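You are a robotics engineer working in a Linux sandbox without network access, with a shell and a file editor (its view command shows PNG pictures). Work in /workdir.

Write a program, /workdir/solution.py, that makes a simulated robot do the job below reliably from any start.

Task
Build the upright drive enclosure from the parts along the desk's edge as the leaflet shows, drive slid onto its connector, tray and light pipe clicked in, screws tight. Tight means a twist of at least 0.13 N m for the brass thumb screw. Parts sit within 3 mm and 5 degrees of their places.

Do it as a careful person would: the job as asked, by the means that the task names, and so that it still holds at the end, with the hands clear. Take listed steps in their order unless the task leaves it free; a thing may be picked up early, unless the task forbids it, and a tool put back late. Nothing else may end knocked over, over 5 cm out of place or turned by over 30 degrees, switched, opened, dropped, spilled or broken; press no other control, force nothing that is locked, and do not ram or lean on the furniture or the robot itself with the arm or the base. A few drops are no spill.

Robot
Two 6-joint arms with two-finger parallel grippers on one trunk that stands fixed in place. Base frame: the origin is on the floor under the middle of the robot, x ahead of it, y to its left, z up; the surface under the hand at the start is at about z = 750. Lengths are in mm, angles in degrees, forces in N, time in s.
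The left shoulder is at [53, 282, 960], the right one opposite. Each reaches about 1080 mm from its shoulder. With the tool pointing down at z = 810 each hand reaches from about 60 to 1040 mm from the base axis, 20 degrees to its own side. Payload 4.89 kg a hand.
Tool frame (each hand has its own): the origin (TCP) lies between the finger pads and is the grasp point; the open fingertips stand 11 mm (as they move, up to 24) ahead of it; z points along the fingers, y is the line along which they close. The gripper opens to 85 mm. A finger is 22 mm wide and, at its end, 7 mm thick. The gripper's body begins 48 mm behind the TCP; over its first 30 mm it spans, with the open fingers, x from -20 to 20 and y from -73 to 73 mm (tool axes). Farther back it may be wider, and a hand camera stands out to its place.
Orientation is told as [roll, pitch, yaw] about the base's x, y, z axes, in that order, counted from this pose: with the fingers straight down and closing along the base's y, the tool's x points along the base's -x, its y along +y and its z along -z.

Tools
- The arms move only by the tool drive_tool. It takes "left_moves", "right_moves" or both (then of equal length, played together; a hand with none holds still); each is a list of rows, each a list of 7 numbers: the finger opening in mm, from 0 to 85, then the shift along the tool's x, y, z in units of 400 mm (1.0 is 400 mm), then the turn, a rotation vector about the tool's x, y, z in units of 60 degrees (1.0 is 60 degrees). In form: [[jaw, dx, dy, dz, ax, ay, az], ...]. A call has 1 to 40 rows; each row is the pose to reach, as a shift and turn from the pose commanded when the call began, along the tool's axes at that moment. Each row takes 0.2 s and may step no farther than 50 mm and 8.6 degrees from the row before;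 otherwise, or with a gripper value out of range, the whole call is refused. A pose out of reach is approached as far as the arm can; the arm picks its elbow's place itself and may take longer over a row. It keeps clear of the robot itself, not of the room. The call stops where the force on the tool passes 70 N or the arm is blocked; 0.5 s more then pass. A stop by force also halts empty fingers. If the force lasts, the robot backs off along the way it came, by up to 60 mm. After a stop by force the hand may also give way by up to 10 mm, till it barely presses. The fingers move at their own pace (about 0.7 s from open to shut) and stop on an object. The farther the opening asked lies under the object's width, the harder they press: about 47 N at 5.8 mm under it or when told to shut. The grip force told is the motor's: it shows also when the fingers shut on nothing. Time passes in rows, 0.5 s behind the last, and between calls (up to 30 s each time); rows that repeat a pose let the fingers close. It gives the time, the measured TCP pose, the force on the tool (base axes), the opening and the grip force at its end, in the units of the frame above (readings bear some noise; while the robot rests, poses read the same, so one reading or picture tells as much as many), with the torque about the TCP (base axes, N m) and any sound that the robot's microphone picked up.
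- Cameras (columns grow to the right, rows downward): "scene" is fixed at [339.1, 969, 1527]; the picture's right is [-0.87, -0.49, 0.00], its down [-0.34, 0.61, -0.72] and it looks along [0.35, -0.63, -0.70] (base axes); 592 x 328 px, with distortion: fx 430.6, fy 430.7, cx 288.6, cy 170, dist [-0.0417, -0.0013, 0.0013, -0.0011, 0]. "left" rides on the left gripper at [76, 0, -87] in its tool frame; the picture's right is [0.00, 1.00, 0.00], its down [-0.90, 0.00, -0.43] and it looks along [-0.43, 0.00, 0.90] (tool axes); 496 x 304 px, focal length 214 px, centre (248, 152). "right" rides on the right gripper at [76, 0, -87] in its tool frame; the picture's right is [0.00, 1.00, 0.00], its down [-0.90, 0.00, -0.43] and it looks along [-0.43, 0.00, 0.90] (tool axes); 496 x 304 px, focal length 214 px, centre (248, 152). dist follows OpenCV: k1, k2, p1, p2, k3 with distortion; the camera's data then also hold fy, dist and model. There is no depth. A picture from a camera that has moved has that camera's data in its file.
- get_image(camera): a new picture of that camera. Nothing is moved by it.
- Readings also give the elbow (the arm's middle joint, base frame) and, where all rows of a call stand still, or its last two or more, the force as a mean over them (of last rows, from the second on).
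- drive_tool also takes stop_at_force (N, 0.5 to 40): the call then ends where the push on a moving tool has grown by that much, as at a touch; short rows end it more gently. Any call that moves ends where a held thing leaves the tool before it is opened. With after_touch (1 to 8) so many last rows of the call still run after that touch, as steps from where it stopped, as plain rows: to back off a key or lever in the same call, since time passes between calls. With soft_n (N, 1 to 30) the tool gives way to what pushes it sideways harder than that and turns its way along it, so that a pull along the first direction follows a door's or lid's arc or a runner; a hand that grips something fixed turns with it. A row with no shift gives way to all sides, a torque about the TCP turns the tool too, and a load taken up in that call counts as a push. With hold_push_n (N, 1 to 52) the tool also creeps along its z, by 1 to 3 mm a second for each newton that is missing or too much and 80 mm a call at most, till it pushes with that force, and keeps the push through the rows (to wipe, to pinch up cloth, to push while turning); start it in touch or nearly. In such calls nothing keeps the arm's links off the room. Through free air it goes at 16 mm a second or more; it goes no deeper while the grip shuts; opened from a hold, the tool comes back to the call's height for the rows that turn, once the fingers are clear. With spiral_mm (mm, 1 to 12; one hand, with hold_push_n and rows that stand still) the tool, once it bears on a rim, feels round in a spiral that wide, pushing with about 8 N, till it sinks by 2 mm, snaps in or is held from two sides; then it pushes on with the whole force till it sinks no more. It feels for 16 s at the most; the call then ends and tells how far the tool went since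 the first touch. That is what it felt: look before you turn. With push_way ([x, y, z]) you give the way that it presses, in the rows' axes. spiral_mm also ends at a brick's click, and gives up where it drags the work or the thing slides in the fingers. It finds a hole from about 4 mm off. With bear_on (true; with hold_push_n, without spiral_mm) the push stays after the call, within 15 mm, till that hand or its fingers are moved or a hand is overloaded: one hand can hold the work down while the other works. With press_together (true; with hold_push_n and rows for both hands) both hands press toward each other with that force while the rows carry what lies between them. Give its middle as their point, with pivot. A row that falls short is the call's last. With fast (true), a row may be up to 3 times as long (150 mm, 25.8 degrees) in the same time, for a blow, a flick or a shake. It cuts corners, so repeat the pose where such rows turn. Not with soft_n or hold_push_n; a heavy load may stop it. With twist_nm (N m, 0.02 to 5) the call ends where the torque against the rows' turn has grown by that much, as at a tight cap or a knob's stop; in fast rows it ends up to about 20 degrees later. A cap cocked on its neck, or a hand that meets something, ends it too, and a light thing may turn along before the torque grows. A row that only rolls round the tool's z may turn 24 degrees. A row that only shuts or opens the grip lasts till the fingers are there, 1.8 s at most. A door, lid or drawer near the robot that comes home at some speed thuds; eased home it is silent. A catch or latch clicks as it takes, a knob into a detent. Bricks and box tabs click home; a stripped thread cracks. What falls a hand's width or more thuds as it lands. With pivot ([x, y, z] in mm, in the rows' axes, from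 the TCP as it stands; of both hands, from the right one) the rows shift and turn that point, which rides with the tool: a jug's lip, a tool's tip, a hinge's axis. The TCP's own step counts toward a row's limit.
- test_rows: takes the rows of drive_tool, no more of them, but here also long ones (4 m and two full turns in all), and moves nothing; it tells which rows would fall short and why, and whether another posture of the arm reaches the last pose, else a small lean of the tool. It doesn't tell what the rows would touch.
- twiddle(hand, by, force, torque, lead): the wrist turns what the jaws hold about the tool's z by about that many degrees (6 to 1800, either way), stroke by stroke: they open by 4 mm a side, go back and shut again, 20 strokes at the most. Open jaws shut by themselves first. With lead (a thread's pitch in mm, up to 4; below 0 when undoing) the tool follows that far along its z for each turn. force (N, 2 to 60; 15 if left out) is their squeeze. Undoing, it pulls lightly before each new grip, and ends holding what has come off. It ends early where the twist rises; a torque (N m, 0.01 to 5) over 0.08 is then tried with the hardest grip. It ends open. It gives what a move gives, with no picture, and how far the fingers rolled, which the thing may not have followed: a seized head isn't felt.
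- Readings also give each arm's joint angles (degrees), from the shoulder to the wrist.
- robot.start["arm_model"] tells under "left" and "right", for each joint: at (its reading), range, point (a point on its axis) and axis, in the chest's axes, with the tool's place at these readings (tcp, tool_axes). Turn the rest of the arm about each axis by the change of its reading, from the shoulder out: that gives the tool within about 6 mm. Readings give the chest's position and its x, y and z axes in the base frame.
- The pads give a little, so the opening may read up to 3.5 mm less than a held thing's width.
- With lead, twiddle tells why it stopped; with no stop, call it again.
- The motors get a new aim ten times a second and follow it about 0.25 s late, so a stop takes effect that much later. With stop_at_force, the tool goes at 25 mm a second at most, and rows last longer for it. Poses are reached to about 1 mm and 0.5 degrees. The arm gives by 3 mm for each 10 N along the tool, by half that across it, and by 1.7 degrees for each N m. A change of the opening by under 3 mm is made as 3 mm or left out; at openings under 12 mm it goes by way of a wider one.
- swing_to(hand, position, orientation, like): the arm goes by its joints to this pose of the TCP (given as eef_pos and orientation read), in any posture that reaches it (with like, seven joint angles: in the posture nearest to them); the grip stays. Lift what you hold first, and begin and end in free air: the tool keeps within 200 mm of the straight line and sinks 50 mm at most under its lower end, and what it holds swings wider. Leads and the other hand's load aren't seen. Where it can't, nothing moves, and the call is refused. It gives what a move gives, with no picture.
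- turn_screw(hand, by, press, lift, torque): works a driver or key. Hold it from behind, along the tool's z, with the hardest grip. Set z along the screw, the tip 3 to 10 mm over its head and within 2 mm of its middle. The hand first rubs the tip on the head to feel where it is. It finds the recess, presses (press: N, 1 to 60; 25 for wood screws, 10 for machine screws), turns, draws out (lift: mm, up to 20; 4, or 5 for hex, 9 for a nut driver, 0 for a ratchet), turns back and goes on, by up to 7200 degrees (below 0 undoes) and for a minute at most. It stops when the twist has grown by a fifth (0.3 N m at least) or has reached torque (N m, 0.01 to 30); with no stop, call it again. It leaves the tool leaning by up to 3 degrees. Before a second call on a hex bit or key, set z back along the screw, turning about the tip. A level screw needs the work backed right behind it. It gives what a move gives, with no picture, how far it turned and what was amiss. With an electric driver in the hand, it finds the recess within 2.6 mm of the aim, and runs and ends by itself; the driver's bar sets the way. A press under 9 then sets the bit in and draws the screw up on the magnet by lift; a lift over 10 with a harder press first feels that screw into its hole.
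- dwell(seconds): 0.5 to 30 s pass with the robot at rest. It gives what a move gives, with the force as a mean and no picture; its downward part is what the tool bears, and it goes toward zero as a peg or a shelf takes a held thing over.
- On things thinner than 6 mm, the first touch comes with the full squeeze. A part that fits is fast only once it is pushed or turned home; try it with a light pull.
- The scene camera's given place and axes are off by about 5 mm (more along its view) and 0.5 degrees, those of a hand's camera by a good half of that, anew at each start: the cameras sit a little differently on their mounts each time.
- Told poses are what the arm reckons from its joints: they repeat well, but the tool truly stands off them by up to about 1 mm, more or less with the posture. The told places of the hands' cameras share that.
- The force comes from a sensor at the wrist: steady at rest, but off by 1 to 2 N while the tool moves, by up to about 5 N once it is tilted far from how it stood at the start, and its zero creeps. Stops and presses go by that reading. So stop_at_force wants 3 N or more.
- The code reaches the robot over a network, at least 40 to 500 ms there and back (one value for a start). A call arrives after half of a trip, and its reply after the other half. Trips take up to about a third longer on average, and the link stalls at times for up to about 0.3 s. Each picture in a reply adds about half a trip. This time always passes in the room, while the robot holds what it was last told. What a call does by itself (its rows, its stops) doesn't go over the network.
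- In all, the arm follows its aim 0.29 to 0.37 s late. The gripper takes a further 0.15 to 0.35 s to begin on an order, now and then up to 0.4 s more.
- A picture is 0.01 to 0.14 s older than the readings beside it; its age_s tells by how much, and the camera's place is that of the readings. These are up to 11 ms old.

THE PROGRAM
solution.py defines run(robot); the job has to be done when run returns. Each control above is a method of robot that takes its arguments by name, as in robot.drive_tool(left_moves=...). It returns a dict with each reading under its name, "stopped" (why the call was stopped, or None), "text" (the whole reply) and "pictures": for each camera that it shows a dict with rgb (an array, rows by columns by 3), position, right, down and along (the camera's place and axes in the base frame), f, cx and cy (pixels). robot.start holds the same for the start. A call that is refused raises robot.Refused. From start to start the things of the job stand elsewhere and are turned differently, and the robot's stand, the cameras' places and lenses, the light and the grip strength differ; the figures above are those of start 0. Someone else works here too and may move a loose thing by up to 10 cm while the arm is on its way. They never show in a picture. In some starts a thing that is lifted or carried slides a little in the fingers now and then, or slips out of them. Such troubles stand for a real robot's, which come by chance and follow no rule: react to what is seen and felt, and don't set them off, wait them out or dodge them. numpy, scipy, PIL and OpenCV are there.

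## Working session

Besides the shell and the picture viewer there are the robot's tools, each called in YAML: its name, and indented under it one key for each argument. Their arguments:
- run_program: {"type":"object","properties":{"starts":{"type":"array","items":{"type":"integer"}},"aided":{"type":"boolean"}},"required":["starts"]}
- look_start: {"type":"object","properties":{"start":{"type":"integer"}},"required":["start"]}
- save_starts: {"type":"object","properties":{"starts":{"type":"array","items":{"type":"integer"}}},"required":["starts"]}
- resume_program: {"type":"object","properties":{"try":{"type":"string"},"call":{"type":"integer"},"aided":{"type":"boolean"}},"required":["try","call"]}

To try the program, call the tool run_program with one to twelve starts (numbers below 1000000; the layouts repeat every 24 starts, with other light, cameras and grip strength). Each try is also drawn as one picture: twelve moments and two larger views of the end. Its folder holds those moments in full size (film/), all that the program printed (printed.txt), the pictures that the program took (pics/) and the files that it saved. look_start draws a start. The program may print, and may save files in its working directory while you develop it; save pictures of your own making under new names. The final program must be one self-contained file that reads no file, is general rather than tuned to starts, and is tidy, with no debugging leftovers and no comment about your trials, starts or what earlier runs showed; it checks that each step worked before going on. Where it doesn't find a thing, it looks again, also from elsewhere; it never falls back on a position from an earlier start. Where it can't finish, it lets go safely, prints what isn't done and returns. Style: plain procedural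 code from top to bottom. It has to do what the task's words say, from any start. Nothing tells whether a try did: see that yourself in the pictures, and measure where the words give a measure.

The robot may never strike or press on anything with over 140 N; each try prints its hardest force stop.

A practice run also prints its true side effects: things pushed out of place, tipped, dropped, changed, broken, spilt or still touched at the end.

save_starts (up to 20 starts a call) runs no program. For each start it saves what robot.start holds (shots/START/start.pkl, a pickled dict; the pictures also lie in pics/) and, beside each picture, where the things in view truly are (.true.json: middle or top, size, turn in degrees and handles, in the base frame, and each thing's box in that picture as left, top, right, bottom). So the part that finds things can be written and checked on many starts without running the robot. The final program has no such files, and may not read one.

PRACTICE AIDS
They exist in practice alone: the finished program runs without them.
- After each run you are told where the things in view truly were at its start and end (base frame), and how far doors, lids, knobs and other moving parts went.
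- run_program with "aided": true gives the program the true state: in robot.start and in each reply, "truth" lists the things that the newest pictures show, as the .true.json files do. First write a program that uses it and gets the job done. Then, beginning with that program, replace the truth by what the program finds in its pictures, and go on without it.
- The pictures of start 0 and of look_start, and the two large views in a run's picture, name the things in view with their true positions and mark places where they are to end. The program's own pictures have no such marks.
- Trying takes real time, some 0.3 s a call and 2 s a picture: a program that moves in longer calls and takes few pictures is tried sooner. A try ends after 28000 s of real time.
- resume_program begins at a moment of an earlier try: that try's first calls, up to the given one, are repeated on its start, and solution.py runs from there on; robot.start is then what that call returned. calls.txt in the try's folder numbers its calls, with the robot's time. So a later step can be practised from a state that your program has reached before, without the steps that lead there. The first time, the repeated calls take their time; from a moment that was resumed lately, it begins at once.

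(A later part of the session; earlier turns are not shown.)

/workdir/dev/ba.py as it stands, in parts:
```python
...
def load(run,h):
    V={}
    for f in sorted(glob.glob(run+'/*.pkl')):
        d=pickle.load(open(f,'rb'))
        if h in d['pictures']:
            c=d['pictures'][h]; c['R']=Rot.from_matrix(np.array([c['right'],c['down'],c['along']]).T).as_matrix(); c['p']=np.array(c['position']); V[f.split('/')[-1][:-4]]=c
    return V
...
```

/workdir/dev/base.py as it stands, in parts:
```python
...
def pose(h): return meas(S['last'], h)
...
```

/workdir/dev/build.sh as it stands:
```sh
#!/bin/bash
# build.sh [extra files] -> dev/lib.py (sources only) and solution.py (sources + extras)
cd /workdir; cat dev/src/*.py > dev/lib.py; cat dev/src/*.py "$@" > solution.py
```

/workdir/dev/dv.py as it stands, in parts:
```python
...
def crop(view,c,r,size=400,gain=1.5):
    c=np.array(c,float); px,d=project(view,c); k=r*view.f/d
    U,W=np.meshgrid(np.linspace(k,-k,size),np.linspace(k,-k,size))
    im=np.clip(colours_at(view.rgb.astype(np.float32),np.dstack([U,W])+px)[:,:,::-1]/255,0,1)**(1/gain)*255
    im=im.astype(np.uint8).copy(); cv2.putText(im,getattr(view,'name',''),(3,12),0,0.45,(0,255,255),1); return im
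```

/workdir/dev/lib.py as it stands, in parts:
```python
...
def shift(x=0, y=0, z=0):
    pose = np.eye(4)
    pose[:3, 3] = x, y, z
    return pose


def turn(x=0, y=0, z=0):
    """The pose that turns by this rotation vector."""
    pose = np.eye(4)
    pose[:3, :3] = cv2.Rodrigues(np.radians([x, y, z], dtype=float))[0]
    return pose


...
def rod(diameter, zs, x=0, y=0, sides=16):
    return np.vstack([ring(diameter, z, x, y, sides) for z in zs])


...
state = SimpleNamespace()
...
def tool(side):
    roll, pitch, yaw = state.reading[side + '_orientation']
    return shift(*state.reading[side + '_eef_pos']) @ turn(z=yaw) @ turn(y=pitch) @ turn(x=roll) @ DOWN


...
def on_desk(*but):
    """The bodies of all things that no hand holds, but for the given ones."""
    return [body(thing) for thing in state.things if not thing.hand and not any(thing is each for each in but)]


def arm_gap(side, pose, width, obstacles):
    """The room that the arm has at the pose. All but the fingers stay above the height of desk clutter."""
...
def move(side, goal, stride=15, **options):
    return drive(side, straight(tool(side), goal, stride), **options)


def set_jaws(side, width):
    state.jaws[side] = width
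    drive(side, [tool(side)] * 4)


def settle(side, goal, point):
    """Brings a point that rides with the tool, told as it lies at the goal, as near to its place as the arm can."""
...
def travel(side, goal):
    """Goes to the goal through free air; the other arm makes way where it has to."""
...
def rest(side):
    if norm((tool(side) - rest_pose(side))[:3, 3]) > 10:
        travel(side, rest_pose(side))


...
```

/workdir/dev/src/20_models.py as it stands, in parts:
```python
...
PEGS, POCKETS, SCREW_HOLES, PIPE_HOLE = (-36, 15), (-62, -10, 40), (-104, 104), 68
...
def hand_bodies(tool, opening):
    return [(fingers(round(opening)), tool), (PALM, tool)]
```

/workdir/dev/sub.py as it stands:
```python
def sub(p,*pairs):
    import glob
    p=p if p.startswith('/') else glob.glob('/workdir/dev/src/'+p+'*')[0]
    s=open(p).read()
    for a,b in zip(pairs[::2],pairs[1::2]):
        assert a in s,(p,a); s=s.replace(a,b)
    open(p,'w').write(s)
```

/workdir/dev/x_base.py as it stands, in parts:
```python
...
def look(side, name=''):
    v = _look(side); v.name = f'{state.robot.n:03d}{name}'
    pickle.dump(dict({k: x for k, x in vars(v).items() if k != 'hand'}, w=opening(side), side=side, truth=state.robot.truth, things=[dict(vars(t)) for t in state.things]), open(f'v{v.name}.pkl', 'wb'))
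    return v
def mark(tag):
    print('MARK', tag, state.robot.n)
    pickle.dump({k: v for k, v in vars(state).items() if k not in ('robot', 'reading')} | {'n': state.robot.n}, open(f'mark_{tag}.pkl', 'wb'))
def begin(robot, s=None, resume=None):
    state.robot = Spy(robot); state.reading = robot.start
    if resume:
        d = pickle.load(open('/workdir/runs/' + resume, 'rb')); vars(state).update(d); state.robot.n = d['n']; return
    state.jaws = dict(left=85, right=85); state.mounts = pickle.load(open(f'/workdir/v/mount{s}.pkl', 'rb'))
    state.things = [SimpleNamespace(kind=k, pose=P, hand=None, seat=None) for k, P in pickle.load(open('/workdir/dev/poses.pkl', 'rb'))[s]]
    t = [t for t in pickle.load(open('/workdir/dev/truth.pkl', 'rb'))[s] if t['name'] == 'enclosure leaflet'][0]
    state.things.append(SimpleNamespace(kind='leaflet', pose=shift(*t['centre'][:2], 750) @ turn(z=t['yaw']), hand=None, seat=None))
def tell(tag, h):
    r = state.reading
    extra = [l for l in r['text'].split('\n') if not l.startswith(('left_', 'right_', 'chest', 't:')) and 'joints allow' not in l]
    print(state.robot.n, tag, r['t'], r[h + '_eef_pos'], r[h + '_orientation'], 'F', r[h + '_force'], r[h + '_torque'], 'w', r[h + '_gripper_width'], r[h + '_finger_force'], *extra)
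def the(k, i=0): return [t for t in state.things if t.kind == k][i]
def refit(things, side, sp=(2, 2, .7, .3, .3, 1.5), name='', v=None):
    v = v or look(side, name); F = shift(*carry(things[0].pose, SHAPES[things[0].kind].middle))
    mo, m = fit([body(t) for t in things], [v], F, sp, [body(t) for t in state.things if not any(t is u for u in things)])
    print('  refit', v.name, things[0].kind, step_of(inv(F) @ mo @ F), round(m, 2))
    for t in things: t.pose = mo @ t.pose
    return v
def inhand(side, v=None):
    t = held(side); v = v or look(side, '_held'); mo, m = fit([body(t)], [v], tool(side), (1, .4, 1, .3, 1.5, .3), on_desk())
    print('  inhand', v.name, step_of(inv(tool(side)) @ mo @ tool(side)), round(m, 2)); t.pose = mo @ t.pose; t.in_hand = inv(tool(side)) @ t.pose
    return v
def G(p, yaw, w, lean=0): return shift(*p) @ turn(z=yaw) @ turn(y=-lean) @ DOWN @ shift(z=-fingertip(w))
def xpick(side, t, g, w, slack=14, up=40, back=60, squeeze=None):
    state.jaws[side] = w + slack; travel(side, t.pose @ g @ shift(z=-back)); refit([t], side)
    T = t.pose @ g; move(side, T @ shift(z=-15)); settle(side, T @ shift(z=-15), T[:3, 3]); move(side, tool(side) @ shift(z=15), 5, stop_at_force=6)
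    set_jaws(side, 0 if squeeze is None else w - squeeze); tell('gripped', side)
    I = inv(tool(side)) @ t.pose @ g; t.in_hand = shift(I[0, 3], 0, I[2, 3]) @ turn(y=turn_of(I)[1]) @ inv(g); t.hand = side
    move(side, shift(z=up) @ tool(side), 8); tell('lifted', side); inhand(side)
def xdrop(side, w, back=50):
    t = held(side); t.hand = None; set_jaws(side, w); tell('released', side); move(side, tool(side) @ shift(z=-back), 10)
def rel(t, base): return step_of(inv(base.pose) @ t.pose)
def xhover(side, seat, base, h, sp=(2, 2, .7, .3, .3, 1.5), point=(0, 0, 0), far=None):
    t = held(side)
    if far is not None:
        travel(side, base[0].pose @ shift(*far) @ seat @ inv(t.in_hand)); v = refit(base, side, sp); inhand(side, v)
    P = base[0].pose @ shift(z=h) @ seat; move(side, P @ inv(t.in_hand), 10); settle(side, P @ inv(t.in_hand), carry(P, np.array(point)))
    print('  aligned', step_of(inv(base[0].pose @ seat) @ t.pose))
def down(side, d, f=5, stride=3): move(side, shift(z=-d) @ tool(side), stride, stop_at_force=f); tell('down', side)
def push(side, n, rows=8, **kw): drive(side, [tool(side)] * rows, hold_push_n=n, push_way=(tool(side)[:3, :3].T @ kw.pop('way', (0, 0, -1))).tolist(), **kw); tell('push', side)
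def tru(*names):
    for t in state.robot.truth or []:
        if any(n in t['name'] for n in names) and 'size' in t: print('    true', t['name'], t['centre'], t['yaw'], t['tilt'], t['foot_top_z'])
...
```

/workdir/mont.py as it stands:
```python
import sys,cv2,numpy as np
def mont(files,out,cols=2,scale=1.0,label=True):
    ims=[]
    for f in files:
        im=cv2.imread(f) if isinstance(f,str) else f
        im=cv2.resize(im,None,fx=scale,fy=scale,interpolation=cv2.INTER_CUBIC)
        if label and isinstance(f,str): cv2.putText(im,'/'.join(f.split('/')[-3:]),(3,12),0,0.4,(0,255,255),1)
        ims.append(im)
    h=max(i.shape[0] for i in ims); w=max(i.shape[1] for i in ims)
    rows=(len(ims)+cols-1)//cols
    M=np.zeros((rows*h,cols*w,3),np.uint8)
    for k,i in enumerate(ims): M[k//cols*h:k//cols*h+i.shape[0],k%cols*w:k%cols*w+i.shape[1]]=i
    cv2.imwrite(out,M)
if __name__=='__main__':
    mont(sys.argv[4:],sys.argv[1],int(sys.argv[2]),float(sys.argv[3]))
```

```bash
cd /workdir && head -36 runs/014_start18/printed.txt | cut -c1-150; sed -n '48,58p' runs/014_start18/calls.txt | cut -c1-100; cat >> dev/dv.py <<'E'
def xview(run,n):
    f=sorted(glob.glob(f'/workdir/runs/{run}*/v{n}*.pkl'))[0]; v=SimpleNamespace(**pickle.load(open(f,'rb'))); v.hand=hand_bodies(v.tool,v.w)[:1]
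    v.things=[SimpleNamespace(**t) for t in v.things]; return v
def thing(v,k,i=0): return [t for t in v.things if t.kind==k][i]
E
cat > /tmp/a.py <<'E'
from dv import *
ims=[]
for n in ('107','117','123'):
    v=xview('014',n); p=thing(v,'pad',1); ims.append(crop(v,p.pose[:3,3],50,450))
mont(ims,'v/a.png',3,1)
E
dev/py /tmp/a.py
```

```text
  refit 052 screw [-0.13 -0.26 -0.02  0.01 -0.03 -0.  ] 0.75
56 gripped 100.7 [683.0, 3.8, 796.5] [-0.2, 0.3, 0.3] F [0.2, 0.3, -0.7] [-0.04, 0.04, 0.01] w 19.7 47.3
57 lifted 102.6 [683.0, 2.8, 837.1] [-0.2, 0.3, 0.3] F [-0.5, -0.4, -1.5] [0.07, -0.07, -0.02] w 19.7 46.8
  inhand 058_held [-0.41  0.06  0.6  -0.01 -0.38 -0.  ] 0.66
61 down 110.0 [639.1, -129.1, 787.0] [-0.1, 0.3, -0.2] F [-0.1, 0.0, -0.2] [0.01, 0.01, 0.0] w 19.7 47.1 stopped in row 6 (right hand): the force on t
[ 639.43 -129.08  760.68   -0.09   -0.41   -0.2 ]
62 released 112.1 [639.1, -129.1, 787.1] [-0.1, 0.3, -0.2] F [0.1, 0.1, -0.8] [-0.03, 0.02, 0.01] w 34.0 0.1
  refit 064 screw [-0.06 -0.38  0.05  0.   -0.02  0.  ] 0.82
    true brass thumb screw [639.0, -129.0, 761.0] -113.0 0 [750.0, 773.0]
    true brass thumb screw [661.0, -46.0, 761.0] -107.0 0 [750.0, 773.0]
gap 12
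  refit 066 pad [-0.1  -0.65 -0.17 -0.    0.01  0.32] 0.81
74 gripped 128.8 [694.1, -2.7, 779.0] [0.1, 0.0, -75.9] F [-0.3, -0.5, 0.2] [0.06, -0.01, 0.02] w 22.8 47.3
75 lifted 130.8 [694.0, -2.5, 819.0] [0.1, 0.0, -75.9] F [-0.5, -1.2, -0.5] [0.16, -0.08, -0.01] w 22.8 46.9
  inhand 076_held [-0.66 -0.12  0.41  0.02  0.22 -0.  ] 0.52
  refit 078 tray [-0.2   0.98 -0.46  0.12 -0.23  0.14] 0.56
  inhand 078 [-0.33  0.06  0.21 -0.02  0.19  0.02] 0.53
  aligned [-0.24  0.27 25.51 -0.05 -0.25 -0.23]
  refit 084 tray [-0.26 -0.05 -0.31  0.01 -0.16  0.01] 0.59
  inhand 084 [-0.05 -0.06  0.47  0.02 -0.27 -0.01] 0.59
  aligned [ 0.25 -0.06 20.76  0.17  0.38  0.16]
90 down 147.0 [820.9, -55.9, 810.9] [0.8, 0.5, -90.1] F [-0.6, -0.7, 0.0] [0.09, -0.11, 0.01] w 22.8 46.6 stopped in row 5 (right hand): the force on 
[40.24 -0.11 21.76  0.17  0.28  0.16]
91 released 148.9 [820.8, -55.8, 811.0] [0.8, 0.5, -90.1] F [-0.6, -0.9, -0.5] [0.1, -0.06, 0.0] w 33.7 0.0
  refit 093 tray [0.72 0.37 0.06 0.09 0.11 0.16] 0.58
  refit 093 pad [ 0.45  0.78 -1.21  0.37  1.11 -0.  ] 0.81
[39.66 -0.37  4.29 -1.    0.28 -0.18]
    true damper pad [821.0, -55.0, 769.0] -90.0 0 [764.0, 774.0]
    true damper pad [642.0, 259.0, 755.0] 35.0 0 [750.0, 760.0]
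MARK pad0 93
gap 12
  refit 097 pad [-0.1   0.81 -0.14  0.01 -0.01  0.71] 0.86
105 gripped 183.8 [642.1, 258.9, 780.1] [0.7, -0.5, 35.8] F [-0.1, 0.2, -0.1] [-0.04, -0.02, 0.02] w 23.5 9.5
106 lifted 185.5 [642.5, 259.0, 819.6] [0.7, -0.5, 35.8] F [-0.3, 0.4, -0.7] [-0.04, -0.04, 0.0] w 23.5 9.0
  inhand 107_held [-0.61 -0.07  0.63  0.04  0.61 -0.02] 0.58
  refit 110 tray [-0.65  1.6   0.51 -0.39  0.43 -0.07] 0.68
48 88.1 s drive_tool
49 88.2 s get_image
50 88.5 s get_image
51 94.4 s drive_tool
52 94.5 s get_image
53 96.1 s drive_tool
54 97.0 s drive_tool
55 98.5 s drive_tool
56 100.7 s drive_tool
57 102.6 s drive_tool
58 102.7 s get_image
```

```bash
cd /workdir
dev/py - <<'E'
from sub import sub
sub('20',"rod(86, (-200, -76), sides=8),","rod(79, (-142, -78), sides=12), rod(92, (-200, -142), sides=8),\n                 ")
E
cat > dev/x3.py <<'E'
def run(robot):
    begin(robot, resume='014_start18/mark_pad1.pkl'); R, L = 'right', 'left'
    stand, tray = the('stand'), the('tray'); base = [tray, stand, the('pad', 0)]; p = the('pad', 1); print((inv(tray.pose) @ p.pose)[:3, 2])
    set_jaws(L, 0); T = tray.pose @ G((19, 0, 15), 180, 0)
    T = tray.pose @ G((19, 0, 15), 0, 0); travel(L, shift(z=40) @ T); move(L, T, 8, stop_at_force=6); settle(L, T, T[:3, 3]); move(L, tray.pose @ G((10.5, 0, 15), 0, 0), 1, stop_at_force=6); tell('nudged', L)
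    move(L, shift(z=50) @ tool(L)); p.pose = tray.pose @ shift(-10, 0, 4); v = refit(base, L); refit([p], L, (1.5, 1.5, 1.5, 3, 3, 3), v=v); print(rel(p, tray)); base.append(p)
    p = the('pad', 2); g = G((0, 0, 5.5), -90, 24, 15); print('gap', arm_gap(L, p.pose @ g, 38, on_desk(p)))
    xpick(L, p, g, 24, up=60)
    seat = shift(-62, 0, 4) @ turn(z=-90)
    xhover(L, seat, base, 28, far=(0, 0, 70)); v = refit(base, L); xhover(L, seat, base, 20.5); xdrop(L, 34, 40); p.pose = tray.pose @ seat
    v = refit(base, L); refit([p], L, (1.5, 1.5, 1.5, 3, 3, 3), v=v); print(rel(p, tray)); tru('pad'); base.append(p); rest(L); mark('pads')
    b = the('board'); xpick(R, b, G((-5, 0, 83), 0, 30), 30, up=45)
    seat = shift(71.5, 0, 7.5)
    xhover(R, seat, base, 27, far=(-25, 0, 50)); v = refit(base, R); inhand(R, v); xhover(R, seat, base, 26)
    down(R, 32); print(rel(b, tray)); push(R, 10, 4); print(rel(b, tray)); push(R, 1, 3); xdrop(R, 44, 40)
    v = refit(base, R); refit([b], R, (1.5, 1.5, 1.5, 2, 2, 2), v=v); print(rel(b, tray)); tru('board', 'upright tray'); mark('board')
E
dev/build.sh dev/x_base.py dev/x3.py
```

```text
(no output)
```

resume_program:
  try: "014_start18"
  call: 123
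  aided: true

```text
start 18: the program crashed; ended at 229 s after 9 calls; force stops 0; side effects: none; picture: runs/015_start18/film.png
truly, at the start (base frame, mm): enclosure stand middle [833.0, 37.0, 758.0], turned -97.0 degrees; damper pad middle [694.0, -2.0, 755.0], turned -76.0 degrees; damper pad middle [642.0, 259.0, 755.0], turned 35.0 degrees; bridge board middle [707.0, -275.0, 802.0], turned 0.0 degrees; locking wedge middle [707.0, -229.0, 806.0], turned -90.0 degrees; drive rail middle [888.0, -135.0, 757.0], turned -74.0 degrees; upright sleeve middle [817.0, 269.0, 810.0], turned -86.0 degrees; upright tray middle [807.0, -230.0, 813.0], turned 81.0 degrees; archive drive middle [729.0, 217.0, 805.0], turned 3.0 degrees; brass thumb screw middle [683.0, 4.0, 771.0], turned -113.0 degrees; brass thumb screw middle [661.0, -46.0, 761.0], turned -107.0 degrees; light pipe middle [634.0, 105.0, 756.0], turned -89.0 degrees; archive drive holder middle [729.0, 217.0, 761.0], turned -87.0 degrees; enclosure leaflet middle [776.0, 632.0, 883.0], turned -80.0 degrees; enclosure parts holder middle [707.0, -184.0, 760.0], turned -90.0 degrees; hard drive middle [985.0, 525.0, 763.0], turned -86.0 degrees
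truly, at the end (base frame, mm): enclosure stand middle [821.0, -15.0, 758.0], turned -90.0 degrees; damper pad middle [821.0, -55.0, 769.0], turned -90.0 degrees; damper pad middle [822.0, -4.0, 769.0], turned 90.0 degrees; bridge board middle [707.0, -275.0, 802.0], turned 0.0 degrees; locking wedge middle [707.0, -229.0, 806.0], turned -90.0 degrees; drive rail middle [888.0, -135.0, 757.0], turned -74.0 degrees; upright sleeve middle [817.0, 269.0, 810.0], turned -86.0 degrees; upright tray middle [821.0, -15.0, 823.0], turned -90.0 degrees; archive drive middle [729.0, 217.0, 805.0], turned 3.0 degrees; brass thumb screw middle [639.0, -129.0, 761.0], turned -113.0 degrees; brass thumb screw middle [661.0, -46.0, 761.0], turned -107.0 degrees; light pipe middle [634.0, 105.0, 756.0], turned -89.0 degrees; rail holder middle [752.0, 40.0, 755.0], turned -90.0 degrees; enclosure parts holder middle [707.0, -184.0, 760.0], turned -90.0 degrees; archive drive holder middle [729.0, 217.0, 761.0], turned -87.0 degrees; enclosure tray middle [1103.0, 103.0, 769.0], turned -89.0 degrees
[-0.15  0.    0.99]
130 nudged 227.1 [821.2, -24.2, 799.1] [0.0, 0.1, -90.3] F [0.2, -0.1, -0.4] [0.0, 0.05, 0.01] w 0.0 37.2
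  refit 132 tray [-0.44 -1.33 -0.23 -0.05 -0.37 -0.08] 0.63
  refit 132 pad [-0.03 -0.98 -0.11 -0.09 -0.94  0.72] 0.83
[-10.39   0.1    4.12   0.57  -0.04   0.8 ]
gap 12
Traceback (most recent call last):
  File "solution.py", line 639, in run
    xpick(L, p, g, 24, up=60)
    ~~~~~^^^^^^^^^^^^^^^^^^^^
  File "solution.py", line 611, in xpick
    state.jaws[side] = w + slack; travel(side, t.pose @ g @ shift(z=-back)); refit([t], side)
                                  ~~~~~~^^^^^^^^^^^^^^^^^^^^^^^^^^^^^^^^^^^
  File "solution.py", line 548, in travel
    raise Setback(f'the {side} arm has no free way')
<run_path>.Setback: the left arm has no free way
```

```bash
cd /workdir && sed -i 's/G((0, 0, 5.5), -90, 24, 15)/G((0, 0, 6), -90, 24, 8)/; s/xpick(L, p, g, 24, up=60)/xpick(L, p, g, 24, up=60, back=45)/; s/seat = shift(-62, 0, 4) @ turn(z=-90)/seat = shift(-62, 0, 4) @ turn(z=-90)/; s/seat, base, 20.5/seat, base, 19.5/' dev/x3.py && dev/build.sh dev/x_base.py dev/x3.py
```

```text
(no output)
```

resume_program:
  try: "014_start18"
  call: 123
  aided: true

```text
start 18: the program ran to its end; ended at 327 s after 60 calls; force stops 0; side effects: none; picture: runs/016_start18/film.png
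truly, at the start (base frame, mm): enclosure stand middle [833.0, 37.0, 758.0], turned -97.0 degrees; damper pad middle [694.0, -2.0, 755.0], turned -76.0 degrees; damper pad middle [642.0, 259.0, 755.0], turned 35.0 degrees; bridge board middle [707.0, -275.0, 802.0], turned 0.0 degrees; locking wedge middle [707.0, -229.0, 806.0], turned -90.0 degrees; drive rail middle [888.0, -135.0, 757.0], turned -74.0 degrees; upright sleeve middle [817.0, 269.0, 810.0], turned -86.0 degrees; upright tray middle [807.0, -230.0, 813.0], turned 81.0 degrees; archive drive middle [729.0, 217.0, 805.0], turned 3.0 degrees; brass thumb screw middle [683.0, 4.0, 771.0], turned -113.0 degrees; brass thumb screw middle [661.0, -46.0, 761.0], turned -107.0 degrees; light pipe middle [634.0, 105.0, 756.0], turned -89.0 degrees; archive drive holder middle [729.0, 217.0, 761.0], turned -87.0 degrees; enclosure leaflet middle [776.0, 632.0, 883.0], turned -80.0 degrees; enclosure parts holder middle [707.0, -184.0, 760.0], turned -90.0 degrees; hard drive middle [985.0, 525.0, 763.0], turned -86.0 degrees
truly, at the end (base frame, mm): enclosure stand middle [821.0, -16.0, 758.0], turned -90.0 degrees; damper pad middle [821.0, -55.0, 769.0], turned -90.0 degrees; damper pad middle [822.0, 46.0, 769.0], turned 180.0 degrees; damper pad middle [822.0, -6.0, 769.0], turned 90.0 degrees; bridge board middle [821.0, -84.0, 816.0], turned 0.0 degrees; locking wedge middle [707.0, -229.0, 806.0], turned -90.0 degrees; drive rail middle [888.0, -135.0, 757.0], turned -74.0 degrees; upright sleeve middle [817.0, 269.0, 810.0], turned -86.0 degrees; upright tray middle [821.0, -16.0, 823.0], turned -90.0 degrees; archive drive middle [729.0, 217.0, 805.0], turned 3.0 degrees; brass thumb screw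 middle [639.0, -129.0, 761.0], turned -113.0 degrees; brass thumb screw middle [661.0, -46.0, 761.0], turned -107.0 degrees; light pipe middle [634.0, 105.0, 756.0], turned -89.0 degrees; rail holder middle [752.0, 40.0, 755.0], turned -90.0 degrees; enclosure parts holder middle [707.0, -184.0, 760.0], turned -90.0 degrees; screwdriver middle [1024.0, -248.0, 757.0], turned -153.0 degrees
] [-0.02, 0.01, 0.01] w 22.8 47.1
  inhand 142_held [-0.23 -0.02  0.36 -0.02  0.03  0.03] 0.46
  refit 145 tray [0.16 0.95 0.8  0.3  0.12 0.08] 0.66
  inhand 145 [-0.61  0.14  0.26 -0.03  0.55 -0.  ] 0.66
  aligned [ 0.12  0.16 28.18 -0.35 -0.    0.11]
  refit 147 tray [ 0.   -0.27 -0.54  0.07  0.    0.08] 0.64
  aligned [-0.26 -0.14 19.8   0.22 -0.29  0.07]
153 released 266.4 [821.6, 43.0, 814.3] [-0.1, -9.0, 90.0] F [-0.5, 0.9, -0.2] [-0.14, -0.06, 0.0] w 33.7 0.0
  refit 155 tray [ 0.25  0.73 -0.23 -0.12  0.1  -0.13] 0.7
  refit 155 pad [ 0.4   1.43  0.03 -5.81 -0.44 -0.32] 0.83
[-62.32   0.15   4.41   4.91  -4.03 -90.08]
    true damper pad [821.0, -55.0, 769.0] -90.0 0 [764.0, 774.0]
    true damper pad [822.0, 47.0, 771.0] 180.0 8 [764.0, 777.0]
    true damper pad [822.0, -5.0, 769.0] 90.0 0 [764.0, 774.0]
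MARK pads 157
  refit 159 board [-0.22 -0.44  0.33  0.03 -0.08 -0.06] 0.7
163 gripped 297.8 [707.3, -277.1, 860.7] [-0.3, 2.6, -90.2] F [-0.9, -0.1, -1.5] [0.04, -0.13, -0.03] w 29.9 46.9
164 lifted 299.7 [707.6, -277.5, 905.9] [-0.3, 2.6, -90.2] F [-2.0, 0.3, -0.8] [-0.04, -0.28, -0.03] w 29.9 46.2
  inhand 165_held [-0.18  0.23 -0.64 -0.28  0.56  0.06] 0.66
  refit 167 tray [ 0.25 -1.74  0.41 -0.17  0.06  0.04] 0.68
  inhand 167 [-0.13  0.    0.22 -0.1   1.06  0.01] 0.57
  aligned [ 0.05 -0.12 26.86  0.09  0.23 -0.07]
  refit 171 tray [ 0.07 -0.23  0.88  0.06 -0.   -0.04] 0.65
  inhand 171 [-0.18 -0.1  -0.49  0.04 -0.38  0.02] 0.67
  aligned [-0.32  0.17 26.12  0.06 -0.61 -0.14]
178 down 319.9 [820.5, -81.8, 874.0] [0.0, -1.7, -90.3] F [-0.1, 0.2, 0.1] [-0.16, -0.02, 0.0] w 29.9 46.7 stopped in row 11 (right hand): the force on the tool changed by as much as was asked; the commanded pose now lies on the row's line, as far along as the tool got
[71.78 -0.12  8.52  0.16 -0.61 -0.14]
179 push 321.4 [820.6, -81.8, 873.9] [-0.1, -1.8, -90.3] F [-1.6, -3.2, 10.4] [-0.21, 0.09, 0.06] w 29.9 46.7
[71.96 -0.2   8.43  0.06 -0.71 -0.14]
180 push 322.7 [820.3, -81.8, 874.0] [0.1, -1.7, -90.3] F [-0.6, -2.1, 0.2] [-0.27, -0.19, 0.04] w 29.9 46.6
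181 released 324.6 [820.3, -80.7, 872.9] [-0.1, -1.6, -90.3] F [-0.5, -0.1, -1.1] [0.01, -0.08, 0.02] w 43.5 0.2
  refit 183 tray [ 0.16 -0.34  0.15  0.15  0.   -0.05] 0.68
  refit 183 board [ 0.57  0.11 -1.03  1.45  1.17  0.29] 0.51
[70.27 -0.64  7.44 -0.91  0.68  0.19]
    true bridge board [821.0, -84.0, 816.0] 0.0 90 [768.0, 864.0]
    true upright tray [821.0, -16.0, 823.0] -90.0 0 [760.0, 886.0]
MARK board 183
```

```bash
cd /workdir
cat > dev/x4.py <<'E'
def run(robot):
    begin(robot, resume='016_start18/mark_board.pkl'); R, L = 'right', 'left'
    stand, tray = the('stand'), the('tray'); base = [tray, stand, the('board')] + [the('pad', i) for i in range(3)]
    the('board').pose = tray.pose @ shift(71.7, 0, 8)
    for i in range(3): the('pad', i).pose = tray.pose @ shift(POCKETS[2 - i], 0, 4)
    rest(R); d = the('drive')
    xpick(L, d, G((0, 0, 71), 0, 26), 26, up=140, back=75)
    seat = shift(-19, 0, 14)
    travel(L, tray.pose @ shift(0, -70, 125) @ seat @ inv(d.in_hand)); v = refit(base, L); inhand(L, v)
    xhover(L, seat, base, 120); down(L, 100, 6, 6); xhover(L, seat, base, 18); refit(base, L); down(L, 25, 7); print(rel(d, tray)); mark('drive_down')
    state.jaws[R] = 50; g = G((100, 0, 112), 180, 32.6, 30); travel(R, tray.pose @ g @ shift(z=-60)); old = [t.pose for t in base]; v = refit(base, R); tru('archive drive', 'upright tray')
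    move(R, tray.pose @ g, 8, stop_at_force=6); settle(R, tray.pose @ g, (tray.pose @ g)[:3, 3]); set_jaws(R, 0); tell('hold', R)
    for t, P in zip(base, old): t.pose = P
    for n in 10, 20, 35, 50:
        push(L, n, 8, way=tray.pose[:3, 0]); print(rel(d, tray)); tell('   other', R)
    look(R); tru('archive drive', 'upright tray', 'board')
    push(L, 1, 8, way=tray.pose[:3, 0]); xdrop(L, 42, 70); set_jaws(R, 50); move(R, tool(R) @ shift(z=-60)); rest(R)
    v = refit(base, L); refit([d], L, (2, 1, 1, 1, 1, 1), v=v); print(rel(d, tray)); tru('archive drive', 'upright tray', 'board'); print(list(state.reading)); mark('drive')
E
dev/build.sh dev/x_base.py dev/x4.py; sed -i "s/and 'joints allow' not in l\]/and 'joints allow' not in l]; extra = [l.replace('the force on the tool changed by as much as was asked; the commanded pose now lies on the row'+chr(39)+'s line, as far along as the tool got', 'force') for l in extra]/" dev/x_base.py; dev/build.sh dev/x_base.py dev/x4.py
```

```text
(no output)
```

resume_program:
  try: "016_start18"
  call: 183
  aided: true

```text
start 18: the program ran to its end; ended at 430 s after 46 calls; force stops 0; side effects: none; picture: runs/017_start18/film.png
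truly, at the start (base frame, mm): enclosure stand middle [833.0, 37.0, 758.0], turned -97.0 degrees; damper pad middle [694.0, -2.0, 755.0], turned -76.0 degrees; damper pad middle [642.0, 259.0, 755.0], turned 35.0 degrees; bridge board middle [707.0, -275.0, 802.0], turned 0.0 degrees; locking wedge middle [707.0, -229.0, 806.0], turned -90.0 degrees; drive rail middle [888.0, -135.0, 757.0], turned -74.0 degrees; upright sleeve middle [817.0, 269.0, 810.0], turned -86.0 degrees; upright tray middle [807.0, -230.0, 813.0], turned 81.0 degrees; archive drive middle [729.0, 217.0, 805.0], turned 3.0 degrees; brass thumb screw middle [683.0, 4.0, 771.0], turned -113.0 degrees; brass thumb screw middle [661.0, -46.0, 761.0], turned -107.0 degrees; light pipe middle [634.0, 105.0, 756.0], turned -89.0 degrees; archive drive holder middle [729.0, 217.0, 761.0], turned -87.0 degrees; enclosure leaflet middle [776.0, 632.0, 883.0], turned -80.0 degrees; enclosure parts holder middle [707.0, -184.0, 760.0], turned -90.0 degrees; hard drive middle [985.0, 525.0, 763.0], turned -86.0 degrees
truly, at the end (base frame, mm): enclosure stand middle [821.0, -20.0, 758.0], turned -90.0 degrees; bridge board middle [821.0, -89.0, 816.0], turned 0.0 degrees; locking wedge middle [707.0, -229.0, 806.0], turned -90.0 degrees; drive rail middle [888.0, -135.0, 757.0], turned -74.0 degrees; upright sleeve middle [817.0, 269.0, 810.0], turned -86.0 degrees; upright tray middle [821.0, -20.0, 823.0], turned -90.0 degrees; archive drive middle [821.0, -11.0, 825.0], turned 0.0 degrees; brass thumb screw middle [639.0, -129.0, 761.0], turned -113.0 degrees; brass thumb screw middle [661.0, -46.0, 761.0], turned -107.0 degrees; light pipe middle [634.0, 105.0, 756.0], turned -89.0 degrees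; rail holder middle [752.0, 40.0, 755.0], turned -90.0 degrees; enclosure parts holder middle [707.0, -184.0, 760.0], turned -90.0 degrees; archive drive holder middle [726.0, 217.0, 761.0], turned -87.0 degrees; enclosure tray middle [1103.0, 103.0, 769.0], turned -89.0 degrees; enclosure sleeve middle [1107.0, -113.0, 771.0], turned -88.0 degrees; screwdriver middle [1024.0, -248.0, 757.0], turned -153.0 degrees
truly, parts that move: black enclosure power switch turns from -12 (shut) to 12 (open) degrees: -12 at the start, -12 to -12 on the way, -12 at the end
] [-0.1, -30.1, 90.0] F [-0.9, 0.0, 1.0] [-0.01, -0.03, -0.05] w 34.3 46.3
217 push 401.7 [821.0, -7.0, 869.6] [-0.3, 0.6, -90.4] F [-0.8, 8.5, -4.5] [0.05, 0.07, -0.04] w 25.8 46.5
[-9.39 -1.41 14.55 -0.36  0.28 -0.14]
217    other 401.7 [821.2, -127.6, 891.4] [-0.1, -30.1, 90.0] F [-0.4, -3.5, 0.9] [0.06, -0.02, -0.02] w 34.3 45.7
218 push 404.0 [822.0, -11.5, 870.2] [-0.4, 1.3, -90.3] F [-1.3, 18.1, -2.2] [0.33, 0.12, -0.07] w 25.8 47.0
[-6.06 -0.56 15.16 -0.46  0.98 -0.04]
218    other 404.0 [821.2, -130.9, 891.4] [-0.1, -29.7, 89.9] F [-0.3, -12.5, 0.5] [-0.06, -0.07, -0.04] w 34.3 45.6
219 push 406.4 [822.9, -18.3, 871.1] [-0.5, 2.0, -90.4] F [-3.2, 34.1, 0.0] [0.67, 0.16, -0.17] w 25.8 46.6
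[-0.43  0.21 16.1  -0.56  1.68 -0.13]
219    other 406.4 [822.0, -136.5, 891.5] [-0.1, -29.0, 89.8] F [-0.3, -26.4, 0.4] [-0.27, -0.16, -0.04] w 34.3 46.1
220 push 408.7 [824.0, -26.3, 871.0] [-0.3, 2.6, -90.2] F [-2.5, 48.0, 0.3] [0.79, 0.06, -0.18] w 25.8 46.8
[ 6.57  1.67 16.03 -0.37  2.28  0.06]
220    other 408.7 [822.9, -142.6, 891.7] [-0.2, -28.1, 89.6] F [0.3, -40.4, 0.3] [-0.72, -0.11, -0.03] w 34.3 46.2
    true bridge board [823.0, -102.0, 816.0] 0.0 90 [768.0, 864.0]
    true upright tray [824.0, -33.0, 823.0] -90.0 0 [760.0, 886.0]
    true archive drive [824.0, -24.0, 827.0] 0.0 88 [774.0, 880.0]
    true archive drive holder [726.0, 217.0, 761.0] -87.0 0 [750.0, 772.0]
222 push 411.2 [821.5, -15.4, 869.9] [-0.1, 0.7, -90.2] F [0.7, 4.1, -2.4] [0.24, -0.06, 0.1] w 25.8 47.3 heard: snap
223 released 413.1 [820.7, -16.9, 868.9] [-0.3, 0.2, -90.2] F [0.3, 0.7, -0.2] [-0.13, 0.06, 0.02] w 42.5 0.1
  refit 229 tray [-0.11 -4.36 -0.32 -0.13  0.04  0.04] 0.72
  refit 229 drive [ 0.44  0.76 -0.82 -0.7  -0.31  0.12] 0.39
[-5.77  0.3  14.36  0.19 -0.19  0.14]
    true bridge board [821.0, -89.0, 816.0] 0.0 90 [768.0, 864.0]
    true upright tray [821.0, -20.0, 823.0] -90.0 0 [760.0, 886.0]
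    true archive drive [821.0, -11.0, 825.0] 0.0 90 [774.0, 876.0]
    true archive drive holder [726.0, 217.0, 761.0] -87.0 0 [750.0, 772.0]
['stopped', 'text', 't', 'left_eef_pos', 'left_orientation', 'left_force', 'left_torque', 'left_gripper_width', 'left_finger_force', 'left_joint angles', 'left_elbow', 'right_eef_pos', 'right_orientation', 'right_force', 'right_torque', 'right_gripper_width', 'right_finger_force', 'right_joint angles', 'right_elbow', "right joints allow a turn about the tool's z of", 'chest position', 'chest axes', 'truth', 'pictures']
MARK drive 229
```

```bash
cd /workdir; ls dev dev/src; wc -l dev/src/*.py
```

```text
dev:
ba.py
base.py
build.sh
dim_tray.py
dims.py
dv.py
fit_truth.py
kin0.py
lib.py
ortho.py
plan_view.py
poses.pkl
py
sr.py
src
sub.py
t1.py
t2.py
t3.py
t4.py
t5.py
truth.pkl
truth.py
x1.py
x2.py
x3.py
x4.py
x_base.py

dev/src:
10_geometry.py
20_models.py
30_fit.py
35_calibrate.py
50_arm.py
  139 dev/src/10_geometry.py
   67 dev/src/20_models.py
  113 dev/src/30_fit.py
   41 dev/src/35_calibrate.py
  208 dev/src/50_arm.py
  568 total
```

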